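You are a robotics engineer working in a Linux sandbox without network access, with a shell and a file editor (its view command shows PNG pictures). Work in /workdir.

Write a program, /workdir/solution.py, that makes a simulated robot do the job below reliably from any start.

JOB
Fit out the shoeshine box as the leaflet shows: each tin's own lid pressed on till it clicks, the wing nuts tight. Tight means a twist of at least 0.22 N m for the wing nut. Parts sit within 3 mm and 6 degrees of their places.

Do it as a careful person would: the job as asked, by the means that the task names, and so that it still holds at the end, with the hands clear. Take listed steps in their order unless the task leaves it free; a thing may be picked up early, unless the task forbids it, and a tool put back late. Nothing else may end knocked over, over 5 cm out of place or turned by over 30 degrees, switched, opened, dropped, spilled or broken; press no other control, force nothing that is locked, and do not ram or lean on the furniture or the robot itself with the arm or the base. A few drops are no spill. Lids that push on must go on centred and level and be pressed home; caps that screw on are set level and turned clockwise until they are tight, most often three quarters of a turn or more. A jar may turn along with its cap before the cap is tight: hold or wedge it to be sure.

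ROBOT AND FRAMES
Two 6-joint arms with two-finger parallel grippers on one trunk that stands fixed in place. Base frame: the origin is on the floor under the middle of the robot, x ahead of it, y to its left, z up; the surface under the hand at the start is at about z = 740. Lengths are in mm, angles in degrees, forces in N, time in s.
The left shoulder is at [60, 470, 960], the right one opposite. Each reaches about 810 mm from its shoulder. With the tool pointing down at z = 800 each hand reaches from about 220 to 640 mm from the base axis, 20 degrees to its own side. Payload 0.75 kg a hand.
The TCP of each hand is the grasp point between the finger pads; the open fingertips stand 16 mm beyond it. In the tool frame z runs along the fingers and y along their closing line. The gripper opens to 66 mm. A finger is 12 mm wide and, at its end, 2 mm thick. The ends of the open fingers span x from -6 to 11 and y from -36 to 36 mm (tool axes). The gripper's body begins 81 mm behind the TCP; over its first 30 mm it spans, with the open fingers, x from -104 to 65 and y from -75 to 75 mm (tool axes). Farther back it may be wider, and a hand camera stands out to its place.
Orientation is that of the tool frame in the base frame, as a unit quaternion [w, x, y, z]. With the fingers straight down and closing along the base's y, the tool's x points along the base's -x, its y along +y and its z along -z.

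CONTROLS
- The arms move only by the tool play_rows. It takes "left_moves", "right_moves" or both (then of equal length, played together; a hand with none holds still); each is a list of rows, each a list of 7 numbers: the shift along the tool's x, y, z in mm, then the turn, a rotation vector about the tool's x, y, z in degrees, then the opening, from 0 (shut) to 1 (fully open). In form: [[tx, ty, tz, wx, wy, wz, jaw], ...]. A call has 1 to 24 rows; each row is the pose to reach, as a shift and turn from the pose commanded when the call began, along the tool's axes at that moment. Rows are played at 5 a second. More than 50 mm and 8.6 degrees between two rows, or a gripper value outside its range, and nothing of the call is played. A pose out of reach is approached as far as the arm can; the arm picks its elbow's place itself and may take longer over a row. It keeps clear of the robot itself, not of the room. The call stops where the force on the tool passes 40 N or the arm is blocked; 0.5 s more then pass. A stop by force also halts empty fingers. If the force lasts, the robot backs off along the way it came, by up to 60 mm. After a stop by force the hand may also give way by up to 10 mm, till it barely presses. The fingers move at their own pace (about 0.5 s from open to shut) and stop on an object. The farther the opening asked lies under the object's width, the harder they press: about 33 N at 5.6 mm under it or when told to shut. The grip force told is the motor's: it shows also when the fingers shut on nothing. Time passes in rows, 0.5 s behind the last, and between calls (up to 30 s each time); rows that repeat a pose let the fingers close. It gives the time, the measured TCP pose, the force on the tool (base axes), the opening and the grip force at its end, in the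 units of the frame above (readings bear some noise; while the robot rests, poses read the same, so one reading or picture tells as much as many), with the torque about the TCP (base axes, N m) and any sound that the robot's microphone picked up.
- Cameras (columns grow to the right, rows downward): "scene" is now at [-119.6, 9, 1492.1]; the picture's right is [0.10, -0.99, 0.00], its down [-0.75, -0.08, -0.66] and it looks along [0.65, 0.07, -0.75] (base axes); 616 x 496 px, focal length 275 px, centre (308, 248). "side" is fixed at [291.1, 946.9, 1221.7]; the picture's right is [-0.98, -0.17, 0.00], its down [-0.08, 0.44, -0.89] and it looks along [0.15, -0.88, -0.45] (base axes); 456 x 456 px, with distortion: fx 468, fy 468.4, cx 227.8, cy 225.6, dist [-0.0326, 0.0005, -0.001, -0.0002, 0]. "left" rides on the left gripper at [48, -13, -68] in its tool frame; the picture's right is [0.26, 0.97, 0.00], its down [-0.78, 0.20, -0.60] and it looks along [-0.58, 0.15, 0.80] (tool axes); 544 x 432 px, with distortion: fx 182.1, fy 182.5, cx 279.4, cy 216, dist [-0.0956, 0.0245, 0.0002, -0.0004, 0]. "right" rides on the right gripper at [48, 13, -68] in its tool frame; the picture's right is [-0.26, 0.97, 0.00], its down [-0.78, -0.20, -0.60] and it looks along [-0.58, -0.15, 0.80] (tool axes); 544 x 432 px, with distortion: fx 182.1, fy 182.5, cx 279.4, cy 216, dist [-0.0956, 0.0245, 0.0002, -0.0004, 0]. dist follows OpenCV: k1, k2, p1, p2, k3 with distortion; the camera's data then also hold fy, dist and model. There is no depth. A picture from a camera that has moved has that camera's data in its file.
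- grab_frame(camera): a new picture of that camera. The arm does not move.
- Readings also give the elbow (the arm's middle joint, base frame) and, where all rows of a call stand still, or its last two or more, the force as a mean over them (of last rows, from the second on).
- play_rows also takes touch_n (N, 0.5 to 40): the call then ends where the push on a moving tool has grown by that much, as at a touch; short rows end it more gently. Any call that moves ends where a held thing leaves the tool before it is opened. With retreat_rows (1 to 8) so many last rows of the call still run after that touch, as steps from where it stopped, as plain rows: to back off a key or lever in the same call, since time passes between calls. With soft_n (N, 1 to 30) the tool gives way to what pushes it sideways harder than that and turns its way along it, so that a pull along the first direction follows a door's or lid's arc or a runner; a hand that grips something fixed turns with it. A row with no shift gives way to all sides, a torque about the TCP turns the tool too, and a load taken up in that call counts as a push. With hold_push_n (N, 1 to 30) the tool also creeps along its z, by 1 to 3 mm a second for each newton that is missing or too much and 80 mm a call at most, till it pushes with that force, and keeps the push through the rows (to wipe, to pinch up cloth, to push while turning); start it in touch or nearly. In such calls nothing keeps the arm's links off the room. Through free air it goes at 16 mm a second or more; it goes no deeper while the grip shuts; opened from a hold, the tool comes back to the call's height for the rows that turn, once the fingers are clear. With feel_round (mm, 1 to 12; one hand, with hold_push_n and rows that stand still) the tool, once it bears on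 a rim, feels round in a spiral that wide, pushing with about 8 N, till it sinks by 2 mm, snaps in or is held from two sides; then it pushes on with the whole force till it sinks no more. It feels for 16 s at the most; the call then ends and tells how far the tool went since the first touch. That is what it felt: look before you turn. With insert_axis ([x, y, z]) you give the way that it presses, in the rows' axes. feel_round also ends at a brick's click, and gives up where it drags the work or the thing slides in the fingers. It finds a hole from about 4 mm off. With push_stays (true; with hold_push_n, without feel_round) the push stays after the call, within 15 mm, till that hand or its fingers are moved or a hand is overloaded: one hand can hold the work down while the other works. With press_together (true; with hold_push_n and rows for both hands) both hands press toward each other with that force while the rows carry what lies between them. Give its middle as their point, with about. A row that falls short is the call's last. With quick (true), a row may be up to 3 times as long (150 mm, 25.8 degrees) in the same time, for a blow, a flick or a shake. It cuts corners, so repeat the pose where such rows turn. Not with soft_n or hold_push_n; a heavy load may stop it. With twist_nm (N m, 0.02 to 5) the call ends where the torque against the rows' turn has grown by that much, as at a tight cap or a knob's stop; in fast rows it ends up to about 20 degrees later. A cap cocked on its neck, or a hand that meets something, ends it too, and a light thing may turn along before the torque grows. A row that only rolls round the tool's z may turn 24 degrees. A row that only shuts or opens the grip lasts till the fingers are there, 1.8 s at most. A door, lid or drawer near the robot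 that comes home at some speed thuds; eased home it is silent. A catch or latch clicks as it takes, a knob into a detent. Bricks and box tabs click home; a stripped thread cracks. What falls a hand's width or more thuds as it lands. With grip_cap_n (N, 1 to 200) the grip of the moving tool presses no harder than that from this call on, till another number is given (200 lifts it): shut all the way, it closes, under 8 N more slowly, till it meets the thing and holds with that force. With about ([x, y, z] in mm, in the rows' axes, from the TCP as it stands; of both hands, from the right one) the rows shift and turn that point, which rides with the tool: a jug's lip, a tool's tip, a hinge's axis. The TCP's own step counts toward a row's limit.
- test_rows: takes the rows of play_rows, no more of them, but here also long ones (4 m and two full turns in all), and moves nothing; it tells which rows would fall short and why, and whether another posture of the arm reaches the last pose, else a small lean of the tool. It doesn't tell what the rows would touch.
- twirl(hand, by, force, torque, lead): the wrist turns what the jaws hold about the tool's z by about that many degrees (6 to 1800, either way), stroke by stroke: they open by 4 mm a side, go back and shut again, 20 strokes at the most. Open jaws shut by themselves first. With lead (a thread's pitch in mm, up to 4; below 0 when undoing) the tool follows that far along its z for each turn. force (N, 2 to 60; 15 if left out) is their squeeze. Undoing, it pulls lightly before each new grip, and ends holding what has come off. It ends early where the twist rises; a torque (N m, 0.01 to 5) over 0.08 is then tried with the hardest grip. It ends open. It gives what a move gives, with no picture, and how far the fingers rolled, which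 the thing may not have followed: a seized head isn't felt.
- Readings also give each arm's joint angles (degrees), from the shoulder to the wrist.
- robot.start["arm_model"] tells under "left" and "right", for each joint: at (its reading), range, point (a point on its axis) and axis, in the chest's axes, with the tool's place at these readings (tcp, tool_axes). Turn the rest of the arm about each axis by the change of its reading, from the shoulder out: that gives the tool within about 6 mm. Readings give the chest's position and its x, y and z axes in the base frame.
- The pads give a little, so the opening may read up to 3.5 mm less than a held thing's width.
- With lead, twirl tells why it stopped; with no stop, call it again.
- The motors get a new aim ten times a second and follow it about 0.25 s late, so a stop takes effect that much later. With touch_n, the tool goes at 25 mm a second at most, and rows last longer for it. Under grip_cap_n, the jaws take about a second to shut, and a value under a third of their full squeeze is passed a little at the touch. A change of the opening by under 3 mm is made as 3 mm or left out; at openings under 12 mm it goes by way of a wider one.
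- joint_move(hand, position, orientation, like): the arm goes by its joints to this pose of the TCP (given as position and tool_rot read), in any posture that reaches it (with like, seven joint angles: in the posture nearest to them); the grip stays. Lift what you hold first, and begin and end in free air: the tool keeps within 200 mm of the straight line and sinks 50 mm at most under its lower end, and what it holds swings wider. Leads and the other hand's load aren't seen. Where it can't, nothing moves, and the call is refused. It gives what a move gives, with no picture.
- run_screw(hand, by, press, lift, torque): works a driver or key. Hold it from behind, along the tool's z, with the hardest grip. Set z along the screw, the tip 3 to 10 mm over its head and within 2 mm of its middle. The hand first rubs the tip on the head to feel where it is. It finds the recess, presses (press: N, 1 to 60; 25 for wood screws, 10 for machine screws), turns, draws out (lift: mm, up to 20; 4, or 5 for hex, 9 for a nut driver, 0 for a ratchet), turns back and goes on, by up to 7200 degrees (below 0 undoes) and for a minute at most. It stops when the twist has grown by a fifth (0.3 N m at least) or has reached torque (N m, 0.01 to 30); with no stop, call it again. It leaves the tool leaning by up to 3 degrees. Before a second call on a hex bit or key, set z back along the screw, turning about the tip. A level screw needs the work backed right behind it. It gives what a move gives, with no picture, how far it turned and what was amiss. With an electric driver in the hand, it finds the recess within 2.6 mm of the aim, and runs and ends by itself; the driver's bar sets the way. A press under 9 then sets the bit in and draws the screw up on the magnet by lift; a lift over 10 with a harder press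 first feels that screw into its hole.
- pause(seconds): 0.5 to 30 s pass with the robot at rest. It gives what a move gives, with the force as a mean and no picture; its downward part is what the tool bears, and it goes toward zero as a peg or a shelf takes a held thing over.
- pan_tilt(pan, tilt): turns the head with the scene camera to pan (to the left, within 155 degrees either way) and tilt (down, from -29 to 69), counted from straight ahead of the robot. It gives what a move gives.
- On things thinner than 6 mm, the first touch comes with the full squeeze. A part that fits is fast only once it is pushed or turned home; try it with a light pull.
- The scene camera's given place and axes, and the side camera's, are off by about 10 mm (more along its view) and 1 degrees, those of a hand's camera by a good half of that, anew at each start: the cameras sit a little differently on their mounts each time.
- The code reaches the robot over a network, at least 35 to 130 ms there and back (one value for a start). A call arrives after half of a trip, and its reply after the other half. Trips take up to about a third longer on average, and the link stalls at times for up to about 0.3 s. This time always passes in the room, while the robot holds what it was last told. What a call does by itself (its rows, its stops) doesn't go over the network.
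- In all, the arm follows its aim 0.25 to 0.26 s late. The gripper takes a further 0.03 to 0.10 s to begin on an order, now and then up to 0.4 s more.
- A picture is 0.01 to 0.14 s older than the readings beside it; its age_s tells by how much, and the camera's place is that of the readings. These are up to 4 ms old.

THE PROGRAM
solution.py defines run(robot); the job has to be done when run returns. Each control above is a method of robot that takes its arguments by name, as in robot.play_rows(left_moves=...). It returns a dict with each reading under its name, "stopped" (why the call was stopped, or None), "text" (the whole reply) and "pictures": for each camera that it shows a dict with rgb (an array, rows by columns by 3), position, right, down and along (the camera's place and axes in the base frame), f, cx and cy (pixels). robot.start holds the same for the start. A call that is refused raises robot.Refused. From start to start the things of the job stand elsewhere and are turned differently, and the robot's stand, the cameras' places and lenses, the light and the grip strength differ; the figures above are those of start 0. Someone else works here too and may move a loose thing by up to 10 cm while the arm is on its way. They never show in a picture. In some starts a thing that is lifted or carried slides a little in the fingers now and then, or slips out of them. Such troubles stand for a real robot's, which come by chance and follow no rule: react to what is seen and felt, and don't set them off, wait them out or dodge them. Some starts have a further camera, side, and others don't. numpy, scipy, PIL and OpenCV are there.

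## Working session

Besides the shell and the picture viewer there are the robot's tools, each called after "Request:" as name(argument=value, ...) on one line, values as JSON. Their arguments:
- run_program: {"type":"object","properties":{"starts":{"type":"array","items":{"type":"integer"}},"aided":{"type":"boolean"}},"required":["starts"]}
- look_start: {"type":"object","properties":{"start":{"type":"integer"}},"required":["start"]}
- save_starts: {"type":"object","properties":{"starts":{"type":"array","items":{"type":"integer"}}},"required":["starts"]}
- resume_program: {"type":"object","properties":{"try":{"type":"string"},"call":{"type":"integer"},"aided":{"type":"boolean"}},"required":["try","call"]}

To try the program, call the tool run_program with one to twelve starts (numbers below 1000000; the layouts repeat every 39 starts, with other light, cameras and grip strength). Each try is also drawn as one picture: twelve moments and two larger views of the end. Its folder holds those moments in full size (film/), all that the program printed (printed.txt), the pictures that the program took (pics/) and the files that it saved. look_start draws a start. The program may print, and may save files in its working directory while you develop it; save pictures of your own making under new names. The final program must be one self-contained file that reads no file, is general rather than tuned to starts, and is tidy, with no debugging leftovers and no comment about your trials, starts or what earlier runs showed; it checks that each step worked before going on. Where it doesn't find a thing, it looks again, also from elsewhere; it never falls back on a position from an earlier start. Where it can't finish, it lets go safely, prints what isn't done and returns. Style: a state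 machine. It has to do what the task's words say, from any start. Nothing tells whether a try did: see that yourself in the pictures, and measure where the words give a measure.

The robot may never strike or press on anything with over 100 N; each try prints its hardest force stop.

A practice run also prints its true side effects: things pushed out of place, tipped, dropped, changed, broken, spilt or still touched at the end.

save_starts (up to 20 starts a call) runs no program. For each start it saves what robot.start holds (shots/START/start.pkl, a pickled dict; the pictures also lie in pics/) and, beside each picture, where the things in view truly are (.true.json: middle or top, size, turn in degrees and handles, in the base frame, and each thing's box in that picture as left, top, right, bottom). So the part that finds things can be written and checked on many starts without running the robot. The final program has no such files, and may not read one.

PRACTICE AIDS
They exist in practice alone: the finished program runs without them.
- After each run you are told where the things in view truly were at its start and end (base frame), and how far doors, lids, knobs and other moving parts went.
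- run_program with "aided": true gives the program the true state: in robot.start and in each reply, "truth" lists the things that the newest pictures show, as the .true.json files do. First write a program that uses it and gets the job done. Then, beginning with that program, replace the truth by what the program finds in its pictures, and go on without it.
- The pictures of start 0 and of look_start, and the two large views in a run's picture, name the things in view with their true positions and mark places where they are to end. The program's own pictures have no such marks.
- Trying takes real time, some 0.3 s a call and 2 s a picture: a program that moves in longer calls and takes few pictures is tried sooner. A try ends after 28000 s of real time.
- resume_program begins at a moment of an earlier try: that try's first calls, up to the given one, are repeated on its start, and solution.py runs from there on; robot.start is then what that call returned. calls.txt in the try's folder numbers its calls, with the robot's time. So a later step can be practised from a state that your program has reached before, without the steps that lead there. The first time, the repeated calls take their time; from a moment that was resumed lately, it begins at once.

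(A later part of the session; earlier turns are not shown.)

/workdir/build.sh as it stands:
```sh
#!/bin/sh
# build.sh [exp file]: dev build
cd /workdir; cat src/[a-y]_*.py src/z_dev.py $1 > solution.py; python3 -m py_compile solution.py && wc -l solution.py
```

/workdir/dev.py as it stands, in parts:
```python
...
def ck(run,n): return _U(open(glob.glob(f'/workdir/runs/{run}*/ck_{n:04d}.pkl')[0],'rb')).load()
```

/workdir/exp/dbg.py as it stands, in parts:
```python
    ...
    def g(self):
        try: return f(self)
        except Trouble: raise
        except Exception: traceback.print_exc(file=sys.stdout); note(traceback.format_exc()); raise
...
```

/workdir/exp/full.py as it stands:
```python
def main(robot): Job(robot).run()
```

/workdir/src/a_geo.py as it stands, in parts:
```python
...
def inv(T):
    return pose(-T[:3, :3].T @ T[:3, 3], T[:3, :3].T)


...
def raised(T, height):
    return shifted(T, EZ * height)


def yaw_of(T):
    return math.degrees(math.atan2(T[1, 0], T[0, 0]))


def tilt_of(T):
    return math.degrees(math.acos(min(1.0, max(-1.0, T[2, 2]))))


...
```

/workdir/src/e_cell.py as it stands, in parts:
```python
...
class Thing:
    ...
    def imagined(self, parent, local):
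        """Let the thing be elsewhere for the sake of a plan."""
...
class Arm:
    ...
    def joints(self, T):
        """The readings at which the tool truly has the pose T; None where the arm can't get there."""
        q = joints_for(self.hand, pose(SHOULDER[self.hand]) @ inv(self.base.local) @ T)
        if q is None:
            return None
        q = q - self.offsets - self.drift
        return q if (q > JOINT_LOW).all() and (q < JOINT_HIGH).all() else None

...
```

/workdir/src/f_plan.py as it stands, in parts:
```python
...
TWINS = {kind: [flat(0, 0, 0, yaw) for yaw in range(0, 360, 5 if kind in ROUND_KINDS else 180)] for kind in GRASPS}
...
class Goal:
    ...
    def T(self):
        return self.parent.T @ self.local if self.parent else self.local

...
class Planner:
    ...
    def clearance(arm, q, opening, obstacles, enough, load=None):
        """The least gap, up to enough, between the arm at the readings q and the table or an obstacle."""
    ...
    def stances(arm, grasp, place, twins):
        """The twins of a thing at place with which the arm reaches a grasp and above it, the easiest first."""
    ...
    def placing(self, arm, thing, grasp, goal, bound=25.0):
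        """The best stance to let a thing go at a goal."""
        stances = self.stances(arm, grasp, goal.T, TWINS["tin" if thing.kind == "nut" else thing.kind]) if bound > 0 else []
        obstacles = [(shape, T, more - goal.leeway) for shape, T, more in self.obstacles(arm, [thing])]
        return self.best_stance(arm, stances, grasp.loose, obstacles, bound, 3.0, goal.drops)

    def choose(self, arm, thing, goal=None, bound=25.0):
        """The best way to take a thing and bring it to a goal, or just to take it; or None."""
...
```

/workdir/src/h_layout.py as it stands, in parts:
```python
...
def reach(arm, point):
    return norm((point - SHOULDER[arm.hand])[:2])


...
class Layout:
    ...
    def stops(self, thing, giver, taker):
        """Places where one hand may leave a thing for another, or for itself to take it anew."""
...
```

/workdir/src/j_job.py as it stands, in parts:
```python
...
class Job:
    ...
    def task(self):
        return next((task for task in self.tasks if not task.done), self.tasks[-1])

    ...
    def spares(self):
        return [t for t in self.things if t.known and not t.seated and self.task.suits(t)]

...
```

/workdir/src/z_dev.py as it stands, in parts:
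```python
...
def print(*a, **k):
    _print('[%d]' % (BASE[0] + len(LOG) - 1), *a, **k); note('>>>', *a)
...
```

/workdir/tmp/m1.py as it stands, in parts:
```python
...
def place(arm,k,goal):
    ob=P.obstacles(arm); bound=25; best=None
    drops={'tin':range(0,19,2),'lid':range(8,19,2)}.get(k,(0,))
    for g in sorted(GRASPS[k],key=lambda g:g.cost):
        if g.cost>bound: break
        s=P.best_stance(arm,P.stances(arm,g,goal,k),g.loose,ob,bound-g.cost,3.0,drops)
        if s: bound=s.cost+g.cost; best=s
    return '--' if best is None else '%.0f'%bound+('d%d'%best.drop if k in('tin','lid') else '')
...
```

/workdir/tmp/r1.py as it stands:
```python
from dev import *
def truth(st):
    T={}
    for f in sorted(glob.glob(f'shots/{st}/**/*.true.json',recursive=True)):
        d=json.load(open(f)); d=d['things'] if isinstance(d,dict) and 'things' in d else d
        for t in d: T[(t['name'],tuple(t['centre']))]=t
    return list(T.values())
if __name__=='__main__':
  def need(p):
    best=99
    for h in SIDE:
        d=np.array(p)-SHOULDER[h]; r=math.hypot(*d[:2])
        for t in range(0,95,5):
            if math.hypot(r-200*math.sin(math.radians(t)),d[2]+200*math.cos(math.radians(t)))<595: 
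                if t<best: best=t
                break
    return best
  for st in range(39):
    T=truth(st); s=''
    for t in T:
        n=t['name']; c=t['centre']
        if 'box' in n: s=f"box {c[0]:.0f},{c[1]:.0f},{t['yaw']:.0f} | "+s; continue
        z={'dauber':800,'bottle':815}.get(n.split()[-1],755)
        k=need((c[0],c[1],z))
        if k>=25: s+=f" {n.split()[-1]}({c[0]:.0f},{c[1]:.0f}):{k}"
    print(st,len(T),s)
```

```bash
cd /workdir; cat src/e_cell.py
```

```text
# ---------------------------------------------------------------- the arms, the things and looking at them

FULL_OPENING = 66.0
PINCH = vec(2.4, 0, 14)
FLAT = 0.02
EDGE_ON, LEANING = (2, 0, 4, 0, 3, 0), (10, 1.5, FLAT, 7, FLAT, 1.5)
USUAL_SCORE = {"table": 0.84, "box": 0.8, "bar": 0.9, "rest": 0.85, "pad": 0.8, "long": 0.82, "short": 0.82,
               "rack": 0.64, "tin": 0.68, "lid": 0.76, "bottle": 0.82, "dauber": 0.78, "nut": 0.7}
GOOD_SHARE = {"tin": 0.66}


class Thing:
    """A thing's pose: on the table, in a hand or in the box, whichever is its parent."""

    def __init__(self, cell, name, kind, colour=None):
        self.filter, self.name, self.kind, self.colour = cell.filter, name, kind, colour
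        self.shape, self.parent, self.local, self.last = SHAPES[kind], None, None, None
        self.seated = self.dropped = False
        self.part = self.filter.enrol(self, np.zeros(6))

    def correct(self, change):
        if self.local is not None:
            self.local = self.local @ step(change)

    def put(self, parent, local, *deviations):
        self.parent, self.local = parent, local
        self.filter.fade(self.part, 0.0)
        self.loosen(*deviations)

    def loosen(self, *deviations):
        self.filter.cov[self.part, self.part] += self.spread(*deviations)

    def spread(self, *deviations):
        """The covariance of a motion about the pinch that holds it, along the table if it has fallen, else in its own axes."""
        axes = np.eye(4)
        if isinstance(self.parent, Arm):
            axes = inv(self.local) @ pose(PINCH)
        elif self.fallen:
            axes = pose(self.shape.middle, self.T[:3, :3].T)
        return adjoint(axes) @ variances(*deviations) @ adjoint(axes).T

    def hand_to(self, parent, *deviations):
        """Let the thing, as it lies, go along with another parent from now on."""
        self.put(parent, inv(parent.T) @ self.T if parent else self.T, *deviations)

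    def lose(self):
        """Give up its pose, and keep in mind where it was last."""
        self.dropped = self.dropped or isinstance(self.parent, Arm)
        self.last, self.parent, self.local, self.seated = self.T, None, None, False

    @contextlib.contextmanager
    def imagined(self, parent, local):
        """Let the thing be elsewhere for the sake of a plan."""
        real = self.parent, self.local
        self.parent, self.local = parent, local
        try:
            yield
        finally:
            self.parent, self.local = real

    @property
    def known(self):
        return self.local is not None and (self.parent is None or self.parent.known)

    @property
    def lost(self):
        return self.local is None and self.last is not None

    @property
    def fallen(self):
        return not self.parent and tilt_of(self.local) > 40

    @property
    def doubts(self):
        """How far it may have moved since it was last seen: as a rule, and after a knock or a slip."""
        if isinstance(self.parent, Arm):
            return [(0.5, 0.2, 0.5, 0.3, 1.0, 0.3), (3, 0.5, 4, 1, 7, 1)]
        if self.parent:
            return [(0.2, 0.2, 0.2, 0.1, 0.1, 0.1)]
        if self.kind == "pad":
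            return [(0.3, 0.3, 0.5, 1, 0.5, 0.3), (5, 5, 3, 8, 3, 4)]
        if self.kind in DIVIDERS and not self.fallen:
            return [(0.3, 0.3, 0, 0.3, 0, 0.1), (6, 6, 0, 0, 0, 3)]
        yaw = 0 if self.kind in ROUND_KINDS and not self.fallen else min(15, 400 / self.shape.radius)
        return [(0.3, 0.3, 0, 0, 0, min(yaw, 0.1)), (6, 6, 0, 0, 0, yaw)] + [(22, 22, 0, 0, 0, 6)] * (self.kind == "box")

    @property
    def T(self):
        return self.parent.T @ self.local if self.parent else self.local

    @property
    def middle(self):
        return at(self.T, self.shape.middle)

    def summit(self, offset=(0, 0, 0)):
        """The point of its top that lies over its middle, or beside that by offset."""
        eye, back = self.middle + offset + 200 * EZ, inv(self.T)
        return eye - EZ * min(200.0, self.shape.depths(at(back, eye), -back[None, :3, 2], 0.0)[0])

    def frame(self):
        return (self.parent.frame() if self.parent else self.filter.origin()).then(self.local, self.part)


class Mount:
    """Where a camera truly sits in the frame that carries it."""

    def __init__(self, cell, local, *deviations):
        self.filter, self.nominal, self.deviations = cell.filter, local, deviations
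        self.local, self.part = local, cell.filter.enrol(self, *deviations)

    def correct(self, change):
        self.local = self.local @ step(change)

    def forget(self):
        self.local = self.nominal
        self.filter.fade(self.part, 0.0)
        self.filter.loosen(self.part, *self.deviations)


class Arm:
    """One arm: the errors of its readings, the slack of its joints, and its moves."""

    OFFSETS = vec(0.8, 0.6, 0.7, 2.2, 1.9, 2.8)
    DRIFT = vec(0.05, 0.08, 0.08, 0.15, 0.15, 0.15)
    JITTER = vec(0.08, 0.09, 0.12, 0.2, 0.15, 0.2)
    STIFFNESS = vec(80, 270, 227, 40, 110, 9)
    known = True

    def __init__(self, cell, hand):
        self.cell, self.hand, self.filter = cell, hand, cell.filter
        start = cell.robot.start
        self.take_readings(start)
        self.opening, self.grasp = FULL_OPENING, None
        self.slack, self.doubt = self.dead_band(self.q)[0], np.ones(6)
        self.offsets, self.drift = np.zeros(6), np.zeros(6)
        self.part = self.filter.enrol(self, self.OFFSETS, self.DRIFT)
        self.base = Mount(cell, pose(SHOULDER[hand]), (6, 3, 2, 0.3, 0.3, 0.01))
        self.camera_read, self.pictures = inv(self.read) @ View(start["pictures"][hand]).read, 1
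        self.camera = Mount(cell, self.camera_read, (3.5, 3.5, 5.5, 0.4, 0.4, 0.4))

    def forget(self):
        self.offsets, self.drift = np.zeros(6), np.zeros(6)
        self.filter.fade(self.part, 0.0)
        self.filter.loosen(self.part, self.OFFSETS, self.DRIFT)
        self.base.forget()
        self.camera.forget()

    def take_readings(self, reply):
        w, x, y, z = reply[self.hand + "_tool_rot"]
        self.locate(pose(reply[self.hand + "_position"], Rotation.from_quat([x, y, z, w]).as_matrix()))
        self.width = reply[self.hand + "_gripper_width"]
        self.force = vec(*reply[self.hand + "_wrist_force"])
        self.twist = float(self.read[:3, 2] @ reply[self.hand + "_wrist_torque"])

    def take_camera_place(self, place):
        """A picture tells the camera's place, and with it the tool's, once more."""
        self.pictures += 1
        self.camera_read = blend(self.camera_read, inv(self.read) @ place, 1 / self.pictures)
        before = self.q
        self.locate(blend(self.read, place @ inv(self.camera_read), 0.5))
        self.slack += before - self.q

    def locate(self, read):
        self.read, self.q = read, joints_for(self.hand, read)

    def correct(self, change):
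        self.offsets, self.drift = self.offsets + change[:6], self.drift + change[6:]

    def tool_at(self, q):
        """The tool's true pose when the joints read q."""
        return self.base.local @ pose(-SHOULDER[self.hand]) @ forward(self.hand, q + self.offsets + self.drift)

    @property
    def T(self):
        return self.tool_at(self.q)

    @property
    def held(self):
        return next((thing for thing in self.cell.things if thing.known and thing.parent is self), None)

    def frame(self, q=None):
        q = (self.q if q is None else q) + self.offsets + self.drift
        tool, slopes = forward(self.hand, q), jacobian(self.hand, q)
        frame = self.filter.origin().then(self.base.local, self.base.part).then(pose(-SHOULDER[self.hand]) @ tool)
        frame.slope[:, self.part] += np.tile(np.vstack([tool[:3, :3].T @ slopes[:3], tool[:3, :3].T @ slopes[3:]]), 2)
        return frame

    def camera_frame(self, q):
        return self.frame(q).then(self.camera.local, self.camera.part)

    def joints(self, T):
        """The readings at which the tool truly has the pose T; None where the arm can't get there."""
        q = joints_for(self.hand, pose(SHOULDER[self.hand]) @ inv(self.base.local) @ T)
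        if q is None:
            return None
        q = q - self.offsets - self.drift
        return q if (q > JOINT_LOW).all() and (q < JOINT_HIGH).all() else None

    def bodies(self, q=None, opening=None):
        """The shapes of fingers, hand, forearm and upper arm with their poses."""
        q = self.q if q is None else q
        tool, points = self.tool_at(q), arm_chain(self.hand, q + self.offsets)[1]
        opening = self.width if opening is None else opening
        return [(fingers_shape(round(max(opening, 0))), tool), (HAND_SHAPE, tool),
                (FOREARM_SHAPE, pointing(points[2], points[3])), (UPPER_ARM_SHAPE, pointing(points[1], points[2]))]

    def dead_band(self, q):
        """How far each joint's aim lies beyond it at rest: the middle of that range and half its width."""
        tool = forward(self.hand, q)
        reach = norm((at(tool, (0, 0, -100)) - SHOULDER[self.hand])[:2]) / 100
        return vec(0, -0.2 * reach, -0.3, 0, -0.08, 0), vec(0.13, 0.16 * reach, 0.35, 0.12, 0.17, 0.12)

    def rows(self, path, opening):
        """Rows that take the joints along path: each joint is led by its slack, the way it has to go."""
        aim, (middle, half) = self.q + self.slack, self.dead_band(self.q)
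        begin = inv(forward(self.hand, aim))
        here, slack, heading, rows = self.q.copy(), self.slack.copy(), np.zeros(6), []
        if (abs(slack - middle) > half + 2.5 * self.JITTER).any():
            slack = np.clip(slack, middle - half, middle + half)
        for q, jaw in zip(path, np.broadcast_to(opening, len(path))):
            moving = np.abs(q - here) > 0.025
            middle, half = self.dead_band(q)
            heading[moving] = np.sign(q - here)[moving]
            slack[moving], here[moving] = (middle + heading * half)[moving], q[moving]
            aim = self.toward(aim, here + slack)
            rows.append(np.r_[unstep(begin @ forward(self.hand, aim)), jaw / FULL_OPENING].tolist())
        return rows, aim, heading

    def toward(self, aim, goal):
        """The joints' aim moved on toward goal, as far as one row may take it."""
        for share in 0.9 ** np.arange(60):
            stride = unstep(inv(forward(self.hand, aim)) @ forward(self.hand, aim + share * (goal - aim)))
            if norm(stride[:3]) < 48 and norm(stride[3:]) < 8.2:
                break
        return aim + share * (goal - aim)

    def arrived(self, reply, aim=None, heading=None, free=False):
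        """Take in the readings after a move. One through free air shows where the joints' aim really lies."""
        before = self.q
        self.take_readings(reply)
        went, (middle, half) = self.q - before, self.dead_band(self.q)
        if aim is None:
            self.slack, self.doubt = middle, np.ones(6)
        else:
            self.slack, self.doubt = aim - self.q, self.doubt + (0.02 * norm(went)) ** 2 + 0.0005
        if free:
            moved = (went * heading > 0.06) | (np.abs(went) > 1.5)
            likely = np.where(moved, middle + heading * half, np.clip(self.slack, middle - half, middle + half))
            gain = self.doubt / (self.doubt + self.JITTER ** 2)
            self.slack += gain * (likely - self.slack)
            self.doubt *= 1 - gain * moved
        keep = math.exp(-norm(went) / 40 - 0.01)
        drift = slice(self.part.start + 6, self.part.stop)
        self.drift *= keep
        self.filter.fade(drift, keep)
        self.filter.loosen(drift, self.DRIFT * math.sqrt(1 - keep ** 2))

    def follow(self, path, opening=None, free=True, **options):
        return self.cell.play({self: (path, self.opening if opening is None else opening)}, free, **options) if path else None

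    def line(self, T, pace=20.0, start=None):
        """Joint readings along the straight way to T, about pace mm apart; None where it leaves the reach."""
        start = self.T if start is None else start
        way, twist = T[:3, 3] - start[:3, 3], rotvec(start[:3, :3].T @ T[:3, :3])
        count = max(1, math.ceil(norm(way) / pace), math.ceil(norm(twist) / min(5.5, pace)))
        path = [self.joints(pose(start[:3, 3] + way * share, start[:3, :3] @ turn(twist * share)))
                for share in np.arange(1, count + 1) / count]
        return None if any(q is None for q in path) else path

    def go(self, T, pace=20.0, opening=None, free=True, **options):
        path = self.line(T, pace)
        if path is None:
            raise Trouble(f"the {self.hand} arm can't reach there")
        return self.follow(path, opening, free, **options)

    def settle(self, T, within=0.4):
        """Move to T and correct what the soft joints leave over."""
        for _ in range(5):
            off = self.T[:3, 3] - T[:3, 3]
            if norm(off[:2]) < within and abs(off[2]) < 1 + within and norm(rotvec(inv(T) @ self.T)) < 0.7 * within:
                return
            self.go(T, 4)
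            if self.T[2, 3] - T[2, 3] > 5 and self.force[2] > 15:
                raise Trouble(f"the {self.hand} hand bears on something")

    def poise(self, T, point):
        """Hold a point of the tool plumb over its place at the pose T. The wrist, which has little slack, does the last bit."""
        wrist = np.eye(6)[3:5]
        for within in np.linspace(0.4, 1.2, 16):
            here = at(self.T, point)
            off = at(T, point) - here
            if norm(off[:2]) > 3 or not -3.5 < off[2] < 2.5:
                self.go(T, 4)
            elif norm(off[:2]) > within:
                slopes = np.column_stack([(at(self.tool_at(self.q + joint), point) - here)[:2] for joint in wrist])
                self.follow([self.q + np.clip(np.linalg.solve(slopes, off[:2]), -1.5, 1.5) @ wrist])
            else:
                return

    def roll(self, angle, pace, axis=EZ, **options):
        """Turn the tool about an axis of its own; clockwise, seen along the fingers, counts up."""
        shares = np.linspace(0, 1, 1 + math.ceil(abs(angle) / pace))[1:]
        rows = [[0, 0, 0, *(axis * angle * share).tolist(), self.opening / FULL_OPENING] for share in shares]
        aim = self.q + self.slack + vec(0, 0, 0, 0, 0, SIDE[self.hand] * angle)
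        reply = self.cell.robot.play_rows(**{self.hand + "_moves": rows}, **options)
        self.arrived(reply, None if reply["stopped"] or "about" in options else aim)
        return reply

    def bearing(self, q, force):
        """The joints' aim at which the tool, held back at the readings q, presses with this force."""
        return q + np.degrees(jacobian(self.hand, q)[:3].T @ force * 0.18 / math.pi / self.STIFFNESS)

    def grip(self, *openings):
        """Stand still, without pushing, while the fingers go to these openings in turn."""
        return self.follow([self.q] * len(openings), openings, False)


def pointing(start, end):
    z = unit(end - start)
    x = unit(np.cross(z, EY + 0.01 * EX))
    return pose(start, np.column_stack([x, np.cross(z, x), z]))


class Trouble(Exception):
    """A step did not go as planned."""


class Cell:
    """The robot and everything that is known about the things before it."""

    def __init__(self, robot):
        self.robot, self.filter = robot, Filter()
        self.arms = {hand: Arm(self, hand) for hand in SIDE}
        self.head = Mount(self, np.eye(4), (7, 7, 15, 0.9, 0.9, 0.9))
        self.things, self.sounds = [], []

    def add(self, name, kind, colour=None):
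        self.things.append(Thing(self, name, kind, colour))
        return self.things[-1]

    def forget(self):
        """Give up all that was learnt about the cameras, the arms and the things."""
        self.head.forget()
        for arm in self.arms.values():
            arm.forget()
        for thing in self.things:
            thing.local = None

    def first(self, kind):
        return next(thing for thing in self.things if thing.kind == kind)

    def other(self, arm):
        return next(other for other in self.arms.values() if other is not arm)

    def play(self, moves, free=True, **options):
        """Play equally long paths on one or both arms; moves maps an arm to its path and opening."""
        length = len(next(iter(moves.values()))[0])
        for first in range(0, length, 24):
            plans = {arm: arm.rows(path[first:first + 24], opening) for arm, (path, opening) in moves.items()}
            reply = self.robot.play_rows(**{arm.hand + "_moves": plan[0] for arm, plan in plans.items()}, **options)
            self.sounds += [reply["heard"]] if reply.get("heard") else []
            for arm, (_, aim, heading) in plans.items():
                arm.opening = float(np.ravel(moves[arm][1])[-1])
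                if reply["stopped"] or "hold_push_n" in options:
                    arm.arrived(reply)
                else:
                    arm.arrived(reply, aim, heading, free)
            if reply["stopped"]:
                break
        if free and reply["stopped"] and not options:
            raise Trouble(f"a move was cut short: {reply['stopped']}")
        return reply

    def picture(self, arm=None):
        """A new picture from a hand's camera or the head's, with a function that gives the camera's frame."""
        name = arm.hand if arm else "scene"
        view = View(self.robot.grab_frame(camera=name)["pictures"][name])
        view.arm = arm
        if arm:
            arm.take_camera_place(view.read)
            view.frame = functools.partial(arm.camera_frame, arm.q)
        else:
            view.frame = lambda: self.filter.origin().then(view.read).then(self.head.local, self.head.part)
        view.postures = {other: (other.q, other.width) for other in self.arms.values()}
        return view

    def screens(self, view, but=()):
        """All that may hide something in a view, in the camera's frame."""
        back, found = inv(view.frame().T), []
        for arm, posture in view.postures.items():
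            bodies = [(shape, back @ T, 0.7 if arm is view.arm else 6.0) for shape, T in arm.bodies(*posture)]
            found += bodies[:1] if arm is view.arm else bodies
        found.append((TRUNK_SHAPE, back, 3.0))
        found += [(DECK_SHAPE, back @ t.T, 0.3) for t in self.things if t.kind == "box" and t.known and t not in but]
        return found + [(t.shape, back @ t.T, 0.3) for t in self.things if t.known and t not in but]

    def measure(self, view, thing, take=True, doubts=(np.zeros(6),)):
        """Fit a thing in a view, allowing that it moved by one of the doubts, and take the fit in if it is good.

        Gives the fit, or None if too little of the thing shows.
        """
        frame, usual = thing.frame().seen_from(view.frame()), USUAL_SCORE.get(thing.kind, 0.75)
        best, screens = None, self.screens(view, [thing])
        aside = isinstance(thing.parent, Arm) and view.arm is not thing.parent
        for doubt in doubts:
            fit = fit_shape(view, thing.shape, frame.T, self.filter.spread(frame) + thing.spread(doubt), screens, usual)
            least = 30 if aside and doubt is not doubts[0] else 5
            if fit and fit.amount >= least and (best is None or fit.score > best.score + 0.07):
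                best, fit.doubt, fit.good = fit, doubt, fit.score > GOOD_SHARE.get(thing.kind, 0.78) * usual
            if best and best.score > 0.95 * usual:
                break
        if take and best and best.good:
            self.take_in(view, thing, best)
        return best

    def take_in(self, view, thing, fit):
        floor = variances([0.08 + norm(at(fit.T, thing.shape.middle)) / 1500] * 3, [0.06] * 3)
        if thing.kind in DIVIDERS and view.arm and thing.parent is view.arm:
            floor += variances(EDGE_ON)
        thing.loosen(fit.doubt)
        self.filter.observe(lambda: thing.frame().seen_from(view.frame()), fit, floor)

    def measure_fingers(self, view):
        """Find the camera's place on its mount from the fingers in its picture."""
        def predict():
            return view.arm.frame().seen_from(view.frame())
        frame = predict()
        fit = fit_shape(view, finger_edges(view.arm.width), frame.T, self.filter.spread(frame), good=0.78)
        if fit and fit.score > 0.66:
            self.filter.observe(predict, fit, variances([0.35] * 3, [0.15] * 3))
        return fit

    def look(self, arm, *things):
        """Follow some things up in a new picture. Gives the view and those of the things that show well."""
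        view = self.picture(arm)
        return view, [t for t in things if (fit := self.measure(view, t, doubts=t.doubts)) and fit.good]
```

```bash
cd /workdir; ./build.sh "exp/dbg.py exp/full.py"; cat dev.py; sed -n 30,80p tmp/rp.py; grep "^==" runs/068_start275/trace.txt | awk -F'[][]' '{split($2,a,"-"); if (a[1]>=735 && a[1]<=803) print}' | cut -c1-200; grep MOVE_BOX runs/068_start275/trace.txt
```

```text
3471 solution.py
import glob,pickle,sys,os,json,time
for _f in sorted(glob.glob(os.environ.get('SRC','/workdir/src')+'/[a-y]_*.py')): exec(compile(open(_f).read(),_f,'exec'))
sys.path.insert(0,'/workdir/tmp')
from mont import mont
np.set_printoptions(precision=2,suppress=True,linewidth=190)
def rp(o,h):
    q=o[h+'_tool_rot']; return pose(o[h+'_position'],Rotation.from_quat([q[1],q[2],q[3],q[0]]).as_matrix())
def load(run): return pickle.load(open(glob.glob(f'/workdir/runs/{run}*/log.pkl')[0],'rb'))
def canvas(view,s=3,gamma=0.8):
    a=(255*(view.rgb[:,:,::-1]/255)**gamma).astype(np.uint8)
    return cv2.resize(a,None,fx=s,fy=s,interpolation=cv2.INTER_CUBIC)
def draw(im,view,shape,T,screens=(),col=(0,255,0)):
    s=im.shape[1]/view.width
    rows=seen_pieces(view,shape,T,screens)[0]
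    a=view.project(at(T,rows[:,:3]-rows[:,3:6]*.6)); b=view.project(at(T,rows[:,:3]+rows[:,3:6]*.6))
    for p,q in zip(a,b): cv2.line(im,tuple(np.rint(((p+.5)*s-.5)*16).astype(int)),tuple(np.rint(((q+.5)*s-.5)*16).astype(int)),col,1,cv2.LINE_AA,4)
    return im
def flip(im): return cv2.rotate(im,cv2.ROTATE_180)
def adj(T):
    R=T[:3,:3]; A=np.zeros((6,6)); A[:3,:3]=R; A[3:,3:]=R; A[:3,3:]=skew(T[:3,3])@R*math.pi/180; return A
def refine(build,P,free,items,iters=6,verbose=True,blurs=(1.5,1.2,1.0,0.8,0.7,0.7)):
    """items: list of dict(view,T,screens[,spread]); refines params P[free] and poses jointly"""
    for it in range(iters):
        cache={}
        def shapes(kw):
            key=tuple(kw.items())
            if key not in cache: cache[key]=(build(**P,**kw),[build(**{**P,n:P[n]+0.003},**kw) for n in free])
            return cache[key]
        n=len(free); H=np.eye(n)/3.0**2; g=np.zeros(n); keep=[]; tot=0; cnt=0
        for I in items:
            v,T=I['view'],I['T']; shape,alt=shapes(I.get('kw',{}))
            rows,idx=seen_pieces(v,shape,T,I.get('screens',()))
            if len(rows)<6: keep.append(None); continue
            e=Edges(v,rows,T,4); eye=inv(T)[:3,3]
            base=shape.pieces(eye)[0]
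            Jp=[]
            for a in alt:
                r2=a.pieces(eye)[0] if len(a.cones) else a.rows
                Jp.append(((r2[idx,:3]-rows[:,:3])/0.003*e.slopes).sum(1) if len(r2)==len(base) else np.zeros(len(rows)))
            Jp=np.array(Jp).T.reshape(len(rows),n)
            off,tr=e.nearest(np.zeros(6),blurs[min(it,len(blurs)-1)]); w=tr*e.weights/0.7**2
            A=(e.jacobian*w[:,None]).T@e.jacobian+np.linalg.inv(I.get('spread',np.eye(6)*25)); B=(e.jacobian*w[:,None]).T@Jp; b=(e.jacobian*w[:,None]).T@off
            if 'T0' in I: b=b-np.linalg.inv(I['spread'])@unstep(inv(I['T0'])@T)
            Ai=np.linalg.inv(A); H+=(Jp*w[:,None]).T@Jp-B.T@Ai@B; g+=(Jp*w[:,None]).T@off-B.T@Ai@b; keep.append((Ai,B,b))
            tot+=tr@e.weights; cnt+=e.weights.sum()
        d=np.linalg.solve(H,g)*1.3
        for k,nm in enumerate(free): P[nm]+=d[k]
        for I,K in zip(items,keep):
            if K: I['T']=I['T']@step(K[0]@(K[2]-K[1]@d))
    sd=np.sqrt(np.diag(np.linalg.inv(H)))
    if verbose: print('score %.3f'%(tot/cnt),' '.join(f'{n}={P[n]:.2f}({s:.2f})' for n,s in zip(free,sd)))
    return P
def pic(path):
    d=json.load(open(path+'.json')); d['rgb']=cv2.imread(path+'.png')[:,:,::-1]; return View(d)
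def pics(run,base=0):
    """call number -> picture path (without extension)"""
    d=glob.glob(f'/workdir/runs/{run}*')[0]; log=load(run)
    calls=[base+i for i,c in enumerate(log) if c[0]=='grab_frame']
    fs=sorted(glob.glob(d+'/pics/*.png'),key=lambda f:int(os.path.basename(f).split('_')[0]))
    return dict(zip(calls[::-1],[f[:-4] for f in fs[::-1]]))
def sheet(ims,cols,out='/workdir/tmp/a.png'):
    h=max(a.shape[0] for a in ims); w=max(a.shape[1] for a in ims)
    ims=[cv2.copyMakeBorder(a,0,h-a.shape[0],0,w-a.shape[1],0) for a in ims]
    while len(ims)%cols: ims.append(ims[0]*0)
    cv2.imwrite(out,np.vstack([np.hstack(ims[i:i+cols]) for i in range(0,len(ims),cols)]))
def label(im,t): im=im.copy(); cv2.putText(im,str(t),(3,16),0,.55,(0,255,255),1); return im
class _U(pickle.Unpickler):
    def persistent_load(s, i): return None if i=='robot' else State[i[6:]] if i.startswith('state') else globals()[i[6:]] if i.startswith('class') else SHAPES[i[6:]]
def ck(run,n): return _U(open(glob.glob(f'/workdir/runs/{run}*/ck_{n:04d}.pkl')[0],'rb')).load()
    rs=[os.path.basename(d) for d in sorted(glob.glob('/workdir/runs/'+pat))]
    return [r for r in rs if os.path.exists(f'/workdir/runs/{r}/log.pkl') and [c[0] for c in load(r)[1:4]]==['play_rows','pan_tilt','grab_frame'] and sum(c[0]=='grab_frame' for c in load(r))>8]
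if __name__=='__main__':
    if len(sys.argv)>2:
        _m=Cell.measure
        def m(self,view,t,take=True,**k):
            f=_m(self,view,t,take,**k)
            if t.kind in('box','bar','table','leaflet') and (take or sys._getframe(1).f_code.co_name!='<genexpr>'): print(' ',view.arm.hand[0] if view.arm else 'h',t.kind,f and '%.2f/%.0f'%(f.score,f.amount),t.T[:2,3].round(),'*'*take,end=';')
            return f
        Cell.measure=m
    _ag=Finder.agreement; AG=[]
    def ag(s,v,t): AG.append(_ag(s,v,t)); return AG[-1]
    Finder.agreement=ag
    for run in surveys(sys.argv[1]):
        del AG[:]
        t0=time.time(); job=Job(Replay(run)); job.survey(); e=errors(run,job)
        print(run,'%.0fs box %.0f worst'%(time.time()-t0,e['box']),{k:round(v) for k,v in e.items() if v>16},'table',job.finder.table.T[:2,3].round(),len(AG)//6,np.round(AG[-6:],2),flush=True)
== [737-739] t1358 cpu0 LOOK_OVER -> PLAN 
== [739-739] t1358 cpu0 PLAN -> APPROACH footrest bar at (473.8 529.1 740.0) -> box left cost 0.2 lean 10 drop 0
== [739-741] t1361 cpu0 APPROACH -> PICK 
== [741-747] t1368 cpu0 PICK -> INSERT 
== [747-761] t1387 cpu1 INSERT -> VERIFY 
== [761-762] t1387 cpu0 VERIFY -> CHECK (0.6 0.4 0.2) true in box (0.0 0.0 122.0) tilt 0
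== [762-762] t1387 cpu0 CHECK -> LOOK_OVER 
== [762-764] t1393 cpu0 LOOK_OVER -> PLAN 
== [764-764] t1393 cpu12 PLAN -> APPROACH wing nut at (312.2 -189.8 740.0) -> (365.0 -510.0 740.0) right cost 0.1 lean 5 drop 0
== [764-767] t1411 cpu0 APPROACH -> PICK 
== [767-773] t1417 cpu0 PICK -> SET_DOWN 
== [773-782] t1428 cpu1 SET_DOWN -> LOOK_OVER (365.8 -509.6 740.0) 
== [782-784] t1432 cpu0 LOOK_OVER -> PLAN 
== [784-784] t1432 cpu11 PLAN -> APPROACH wing nut at (297.1 -286.5 740.0) -> (470.0 -510.0 740.0) right cost 0.1 lean 5 drop 0
== [784-786] t1447 cpu0 APPROACH -> PICK 
== [786-792] t1454 cpu0 PICK -> SET_DOWN 
== [792-801] t1465 cpu1 SET_DOWN -> LOOK_OVER (473.8 -508.7 740.0) 
== [801-803] t1468 cpu0 LOOK_OVER -> PLAN 
== [803-803] t1468 cpu8 PLAN -> APPROACH wing nut at (365.8 -509.6 740.0) -> (365.0 -285.0 740.0) right cost 0.1 lean 5 drop 0
== [803-805] t1480 cpu0 APPROACH -> PICK 
== [69-69] t132 cpu1 PLAN -> MOVE_BOX (564.8 -13.8) 22 -> (420.0 40.0) -80 pull 16
== [69-101] t185 cpu3 MOVE_BOX -> LOOK_OVER (420.5 40.1) -79.6 true [421.0, 39.0, 815.0] yaw -80.0 tilt 0
```

```bash
cd /workdir; cat > tmp/n1.py <<'E'
from rp import *
job=ck(sys.argv[1],int(sys.argv[2]))
P=job.planner; task=job.task; g=task.goal
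print(task.kind,g.T[:3,3],g.leeway,task.troubles, 'box',job.box.T[:3,3],yaw_of(job.box.T))
for t in job.things:
    if t.known: print('  ',t.name,t.parent and t.parent.name,(inv(job.box.T)@t.T)[:3,3],round(tilt_of(t.T)))
nut=job.spares()[0]
for arm in job.cell.arms.values():
    print(arm.hand,'reach',reach(arm,g.T[:3,3]),arm.offsets, arm.base.local[:3,3])
    for grasp in g.grasps:
        st=P.stances(arm,grasp,g.T,TWINS['tin']); print(len(st),[round(s.cost,1) for s in st[:5]])
        for s in st[:72:6]:
            q=arm.joints(raised(s.tool,4)); res=[]
            for t in job.cell.things:
                if t.known and t is not nut:
                    c=P.clearance(arm,q,grasp.loose,[(t.shape,t.T,0)],5)
                    if c<4: res.append((t.name,round(c,1)))
            print('   ',round(s.cost,1),q.round(),res)
    print(P.placing(arm,nut,g.grasps[0],g))
E
./py tmp/n1.py 068_start275 764
```

```text
nut [396.3  187.62 877.71] 0.0 0 box [421.79  41.83 740.  ] -80.09141288125059
   leaflet None [116.36 339.54  -0.05] 0
   box None [0. 0. 0.] 0
   footrest bar box [  0.27   0.54 122.08] 0
   foot pad None [440.98 -34.13   7.84] 1
   pad's rest None [449.16  10.53   0.02] 0
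   rack None [317.11  54.84   0.  ] 0
   long divider box [ 0.07  0.48 12.09] 0
   short divider box [46.66  0.48 12.  ] 0
   short divider box [-47.41   0.54  12.07] 0
   blue-capped bottle box [-95.29  38.88   5.19] 0
   red-capped bottle box [95.71 39.65  5.18] 0
   black tin box [-95.99 -39.15   4.95] 0
   black lid box [-94.63 -39.39  18.77] 0
   brown tin box [ -1.06 -39.87   4.95] 0
   brown lid box [ -1.06 -39.6   18.68] 0
   neutral tin box [ 95.57 -40.     4.84] 0
   neutral lid box [ 96.44 -39.54  18.75] 0
   dauber box [21.16 38.43  4.98] 0
   dauber box [-22.09  39.49   4.97] 0
   wing nut None [ 209.3  -147.76    0.03] 0
   wing nut None [ 301.92 -179.35    0.04] 0
left reach 439.13199732233767 [-0.56  0.4  -0.55  0.5   2.32  3.53] [ 62.26 470.56 961.07]
69 [0.0, 0.0, 0.0, 0.0, 0.0]
    0.0 [ 41.  21.  93.  -1.  64. -43.] []
    0.0 [ 41.  21.  93.  -1.  64. -13.] []
    0.0 [41. 21. 93. -1. 64. 17.] []
    0.0 [41. 21. 93. -1. 64. 46.] []
    0.0 [41. 21. 93. -1. 64. 76.] []
    0.0 [ 41.  20.  93.  -1.  64. 106.] []
    0.0 [  41.   20.   94.   -1.   64. -133.] []
    0.0 [  41.   21.   93.   -1.   64. -103.] []
    0.0 [ 41.  21.  93.  -1.  64. -73.] []
    0.0 [ 41.  20.  94.  -1.  64. 136.] []
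    1.4 [ 41.  20.  94.  -1.  64. 152.] []
    5.1 [ 41.  20.  94.  -1.  64. 167.] []
Stance(cost=0.0, twin=array([[ 1., -0.,  0.,  0.],
       [ 0.,  1.,  0.,  0.],
       [ 0.,  0.,  1.,  0.],
       [ 0.,  0.,  0.,  1.]]), tool=array([[ -0.17,   0.99,   0.  , 396.71],
       [  0.99,   0.17,   0.  , 185.25],
       [  0.  ,   0.  ,  -1.  , 895.71],
       [  0.  ,   0.  ,   0.  ,   1.  ]]), drop=4)
right reach 738.6175038446514 [-0.32 -0.05  0.02  1.91 -1.63  3.05] [  56.33 -472.19  961.23]
0 []
None
```

```bash
cd /workdir; cat > tmp/n2.py <<'E'
from rp import *
job=ck(sys.argv[1],int(sys.argv[2]))
P=job.planner; L=job.layout; task=job.task; g=task.goal
for nut in job.spares():
  print('nut',nut.T[:3,3],yaw_of(nut.T))
  for giver in L.arms:
    pk=P.choose(giver,nut); print(giver.hand,'pick',pk and pk.cost)
    if not pk: continue
    for taker in L.arms:
        if taker is giver: continue
        for stop in L.stops(nut,giver,taker):
            f=P.choose(giver,nut,stop,30); s=None
            if f:
                with nut.imagined(None,stop.T@f.place.twin): s=P.choose(taker,nut,g,60); s2=P.choose(taker,nut,None,60)
            print('   ',stop.T[:3,3],f and round(f.cost,1),s and round(s.cost,1),f and s2 and round(s2.cost,1),reach(giver,stop.T[:3,3]).round(),reach(taker,stop.T[:3,3]).round())
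E
./py tmp/n2.py 068_start275 764;  ./py tmp/n1.py 068_start280 697 | head -40;  ./py tmp/n2.py 068_start280 697
```

```text
nut [ 312.24 -189.78  740.  ] 4.5483209307099814
left pick None
right pick 0.0
nut [384.94 206.24 877.72] 0.5 1.5 box [421.81  62.92 740.  ] -75.58845077383523
   leaflet None [101.02 288.75  -0.08] 0
   box None [0. 0. 0.] 0
   footrest bar box [  0.3    0.11 122.08] 0
   foot pad None [470.04  44.67   6.32] 8
   pad's rest None [409.41 -62.67   0.06] 0
   rack None [281.02 -37.31   0.04] 0
   long divider box [-1.43  0.48 12.1 ] 0
   short divider box [46.75 -0.39 12.08] 0
   short divider box [-47.55   0.78  12.09] 0
   blue-capped bottle box [-94.62  39.44   5.09] 0
   red-capped bottle box [95.92 39.42  5.17] 0
   black tin box [-95.9  -39.04   4.95] 0
   black lid box [-95.29 -39.75  18.74] 0
   brown tin box [ -0.48 -38.22   4.86] 0
   brown lid box [ -0.72 -37.85  18.73] 0
   neutral tin box [ 94.57 -40.     4.78] 0
   neutral lid box [ 94.91 -39.76  18.6 ] 0
   dauber box [-20.51  37.97   4.81] 0
   dauber box [22.37 36.86  4.69] 1
   wing nut None [486.26 -95.29   0.08] 0
left reach 418.51475632077364 [0.01 0.1  0.18 1.97 1.15 0.41] [ 69.72 470.21 961.25]
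69 [0.0, 0.0, 0.0, 0.0, 0.0]
    0.0 [ 40.  17.  99.  -2.  63. -36.] []
    0.0 [40. 17. 99. -2. 63. -6.] []
    0.0 [40. 17. 99. -2. 63. 24.] []
    0.0 [40. 17. 99. -2. 63. 54.] []
    0.0 [ 40.  16. 100.  -2.  63.  84.] []
    0.0 [ 40.  16. 100.  -2.  63. 114.] []
    0.0 [  40.   16.  100.   -2.   62. -126.] []
    0.0 [ 40.  16. 100.  -2.  63. -96.] []
    0.0 [ 40.  17.  99.  -2.  63. -66.] []
    0.0 [  40.   16.  100.   -2.   62. -136.] []
    1.3 [  40.   16.  100.   -2.   62. -151.] []
    4.9 [  40.   16.  100.   -2.   62. -166.] []
Stance(cost=0.0, twin=array([[ 1., -0.,  0.,  0.],
       [ 0.,  1.,  0.,  0.],
       [ 0.,  0.,  1.,  0.],
       [ 0.,  0.,  0.,  1.]]), tool=array([[ -0.25,   0.97,   0.  , 385.53],
       [  0.97,   0.25,   0.  , 203.91],
nut [ 450.54 -431.75  740.  ] -25.612696873607906
left pick None
right pick 0.0Traceback (most recent call last):
  File "/workdir/tmp/n2.py", line 15, in <module>
    print('   ',stop.T[:3,3],f and round(f.cost,1),s and round(s.cost,1),f and s2 and round(s2.cost,1),reach(giver,stop.T[:3,3]).round(),reach(taker,stop.T[:3,3]).round())
                                                                                                       ^^^^^^^^^^^^^^^^^^^^^^^^^^^^^^^
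AttributeError: 'float' object has no attribute 'round'
Traceback (most recent call last):
  File "/workdir/tmp/n2.py", line 15, in <module>
    print('   ',stop.T[:3,3],f and round(f.cost,1),s and round(s.cost,1),f and s2 and round(s2.cost,1),reach(giver,stop.T[:3,3]).round(),reach(taker,stop.T[:3,3]).round())
                                                                                                       ^^^^^^^^^^^^^^^^^^^^^^^^^^^^^^^
AttributeError: 'float' object has no attribute 'round'
```

```bash
cd /workdir; sed -i 's/reach(giver,stop.T\[:3,3\]).round(),reach(taker,stop.T\[:3,3\]).round()/round(reach(giver,stop.T[:3,3])),round(reach(taker,stop.T[:3,3]))/' tmp/n2.py; ./py tmp/n2.py 068_start275 764;  ./py tmp/n2.py 068_start280 697; grep "^==" runs/068_start280/trace.txt | awk -F'[][]' '{split($2,a,"-"); if (a[1]>=635 && a[1]<=690) print}' | cut -c1-200
```

```text
nut [ 312.24 -189.78  740.  ] 4.5483209307099814
left pick None
right pick 0.0
    [425.74  21.91 878.05] 3.5 None 3.4 613 578
    [305. -75. 740.] 0.0 None 2.1 465 598
    [434.31 -27.35 877.98] 2.3 None 5.2 580 622
    [ 305. -120.  740.] 0.0 None None 427 639
    [ 305. -165.  740.] 0.0 None None 391 681
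nut [ 297.06 -286.45  740.  ] 85.07237784562746
left pick None
right pick 0.06208333701453827
    [425.74  21.91 878.05] 3.5 None 3.4 613 578
    [305. -75. 740.] 0.1 None 1.5 465 598
    [434.31 -27.35 877.98] 2.3 None 5.2 580 622
    [ 305. -120.  740.] 0.1 None 6.5 427 639
    [410.31 110.58 878.19] 5.9 2.1 2.1 678 502
nut [ 450.54 -431.75  740.  ] -25.612696873607906
left pick None
right pick 0.0
    [260. -30. 740.] 0.0 0.0 0.0 483 539
    [260.  15. 740.] 0.0 0.0 0.0 525 497
    [260. -75. 740.] 0.0 2.4 2.4 443 581
    [260.  60. 740.] 0.1 5.6 0.1 566 456
    [ 290. -105.  740.] 0.0 None 3.9 431 619
== [647-648] t1039 cpu0 VERIFY -> CHECK (0.4 0.2 0.1) true in box (1.2 0.7 122.0) tilt 0
== [648-648] t1039 cpu0 CHECK -> LOOK_OVER 
== [648-650] t1044 cpu0 LOOK_OVER -> PLAN 
== [650-650] t1044 cpu0 PLAN -> APPROACH wing nut at (345.2 -214.3 740.0) -> (260.0 -30.0 740.0) right cost 0.0 lean 0 drop 0
== [650-653] t1050 cpu0 APPROACH -> PICK 
== [653-660] t1057 cpu0 PICK -> SET_DOWN 
== [660-670] t1069 cpu1 SET_DOWN -> LOOK_OVER (260.6 -29.3 740.0) 
== [670-673] t1075 cpu0 LOOK_OVER -> PLAN 
== [673-673] t1075 cpu0 PLAN -> APPROACH wing nut at (260.6 -29.3 740.0) -> box left cost 0.0 lean 0 drop 4
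== [673-677] t1084 cpu0 APPROACH -> PICK 
== [677-687] t1096 cpu0 PICK -> LOOK_OVER 
== [687-690] t1104 cpu0 LOOK_OVER -> PLAN missing ['wing nut']
== [690-690] t1104 cpu0 PLAN -> TRACE 
== [690-694] t1111 cpu4 TRACE -> LOOK_OVER 
```

```bash
cd /workdir; grep -v " look " runs/068_start279/trace.txt | awk -F'[][]' '{split($2,a,"-"); if (a[1]>=495 && a[1]<=640) print}' | cut -c1-230
```

```text
== [495-495] t1048 cpu6 PLAN -> APPROACH black lid at (277.6 20.2 756.0) -> box right cost 6.7 lean 15 drop 16
== [495-499] t1061 cpu0 APPROACH -> PICK 
== [499-510] t1073 cpu0 PICK -> LOOK_OVER 
== [510-513] t1080 cpu0 LOOK_OVER -> PLAN missing ['black lid']
== [513-513] t1080 cpu0 PLAN -> TRACE 
[517]   locate black lid 2 merit 0.65 (595.6 -589.8 745.1) tilt 0 yaw 0 (3, 3, 0.02, 0.02, 0.02, 0.02) cpu 2 true [([318.0, 13.0, 755.0], 158)]
[519]   locate black lid 3 merit 0.85 (399.4 -97.8 753.6) tilt 4 yaw 76 (5, 5, 5, 10, 10, 10) cpu 15 true [([318.0, 13.0, 755.0], 158)]
[523]   locate black lid 4 merit 0.80 (480.9 -102.4 757.1) tilt 0 yaw -115 (5, 5, 5, 10, 10, 10) cpu 31 true [([318.0, 13.0, 755.0], 158)]
[525]   locate black lid 5 merit 0.87 (479.8 -102.8 755.2) tilt 5 yaw -27 (5, 5, 5, 10, 10, 10) cpu 31 true [([318.0, 13.0, 755.0], 158)]
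[530]   locate black lid 6 merit 0.91 (360.4 200.3 745.6) tilt 179 yaw -175 (5, 5, 5, 10, 10, 10) cpu 41 true [([318.0, 13.0, 755.0], 158)]
[533]   locate black lid 7 merit 0.86 (481.4 -103.1 757.4) tilt 9 yaw -37 (5, 5, 5, 10, 10, 10) cpu 44 true [([318.0, 13.0, 755.0], 158)]
[536]   locate black lid 8 merit 0.88 (481.4 -103.4 752.8) tilt 13 yaw -67 (5, 5, 5, 10, 10, 10) cpu 63 true [([318.0, 13.0, 755.0], 158)]
[540]   turn_over black lid 0.80 0.81 tilt 19 [(167, 35), (167, 42)]
== [513-540] t1310 cpu232 TRACE -> CHECK 
== [540-540] t1310 cpu0 CHECK -> NUDGE 
== [540-549] t1326 cpu1 NUDGE -> VERIFY 
[555]   verify lid 0.84 0.89 0.77 0.80 0.74 0.82 d (1.3 0.6 -0.2 0.0 0.0 -0.0)
== [549-555] t1342 cpu4 VERIFY -> CHECK (1.2 -0.2 0.0) true in box (31.1 115.1 -3.0) tilt 158
== [555-555] t1342 cpu0 CHECK -> PRESS 
[569]    !! play_rows stopped in row 3 (right hand): the force on the tool passed its limit at 42 N (the readings are from after the stop); the commanded pose is now the measured one ['stopped in row 3 (right hand): the force on t
== [555-570] t1369 cpu1 PRESS -> VERIFY 
[577]   verify lid 0.65 0.77 0.64 0.72 0.66 0.72 d (1.9 6.3 1.2 -0.2 -3.0 -0.0)
== [570-577] t1387 cpu5 VERIFY -> CHECK (6.7 1.2 3.0) true in box (31.1 115.1 -3.0) tilt 158
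== [577-577] t1387 cpu0 CHECK -> NUDGE 
== [577-589] t1432 cpu21 NUDGE -> VERIFY 
[596]   verify lid 0.61 0.80 0.66 0.71 0.70 0.73 d (1.0 1.0 -0.4 0.1 -0.2 -0.0)
== [589-596] t1451 cpu5 VERIFY -> CHECK (1.4 -0.4 0.3) true in box (31.1 115.1 -3.0) tilt 158
== [596-596] t1451 cpu0 CHECK -> PRESS 
[609]    !! play_rows stopped in row 3 (right hand): the force on the tool passed its limit at 42 N (the readings are from after the stop); the commanded pose is now the measured one ['stopped in row 3 (right hand): the force on t
== [596-610] t1471 cpu1 PRESS -> VERIFY 
[616]   verify lid 0.62 0.82 0.66 0.73 0.62 0.70 d (0.5 -0.3 0.1 -1.7 11.0 -0.0)
== [610-616] t1487 cpu4 VERIFY -> CHECK (0.1 0.1 11.1) true in box (31.1 115.1 -3.0) tilt 158
== [616-616] t1487 cpu0 CHECK -> NUDGE 
== [616-627] t1504 cpu0 NUDGE -> VERIFY 
[633]   verify lid 0.75 0.80 0.74 0.68 0.72 0.61 d (0.0 0.0 0.0 0.0 0.0 0.0)
== [627-633] t1516 cpu5 VERIFY -> CHECK (0.7 0.0 0.0) true in box (31.1 115.1 -3.0) tilt 158
== [633-633] t1516 cpu0 CHECK -> LOOK_OVER 
== [633-636] t1525 cpu0 LOOK_OVER -> PLAN 
== [636-636] t1525 cpu2 PLAN -> APPROACH brown lid at (271.2 220.1 740.0) -> box left cost 3.7 lean 20 drop 8
== [636-639] t1534 cpu0 APPROACH -> PICK 
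== [639-645] t1540 cpu0 PICK -> INSERT 
```

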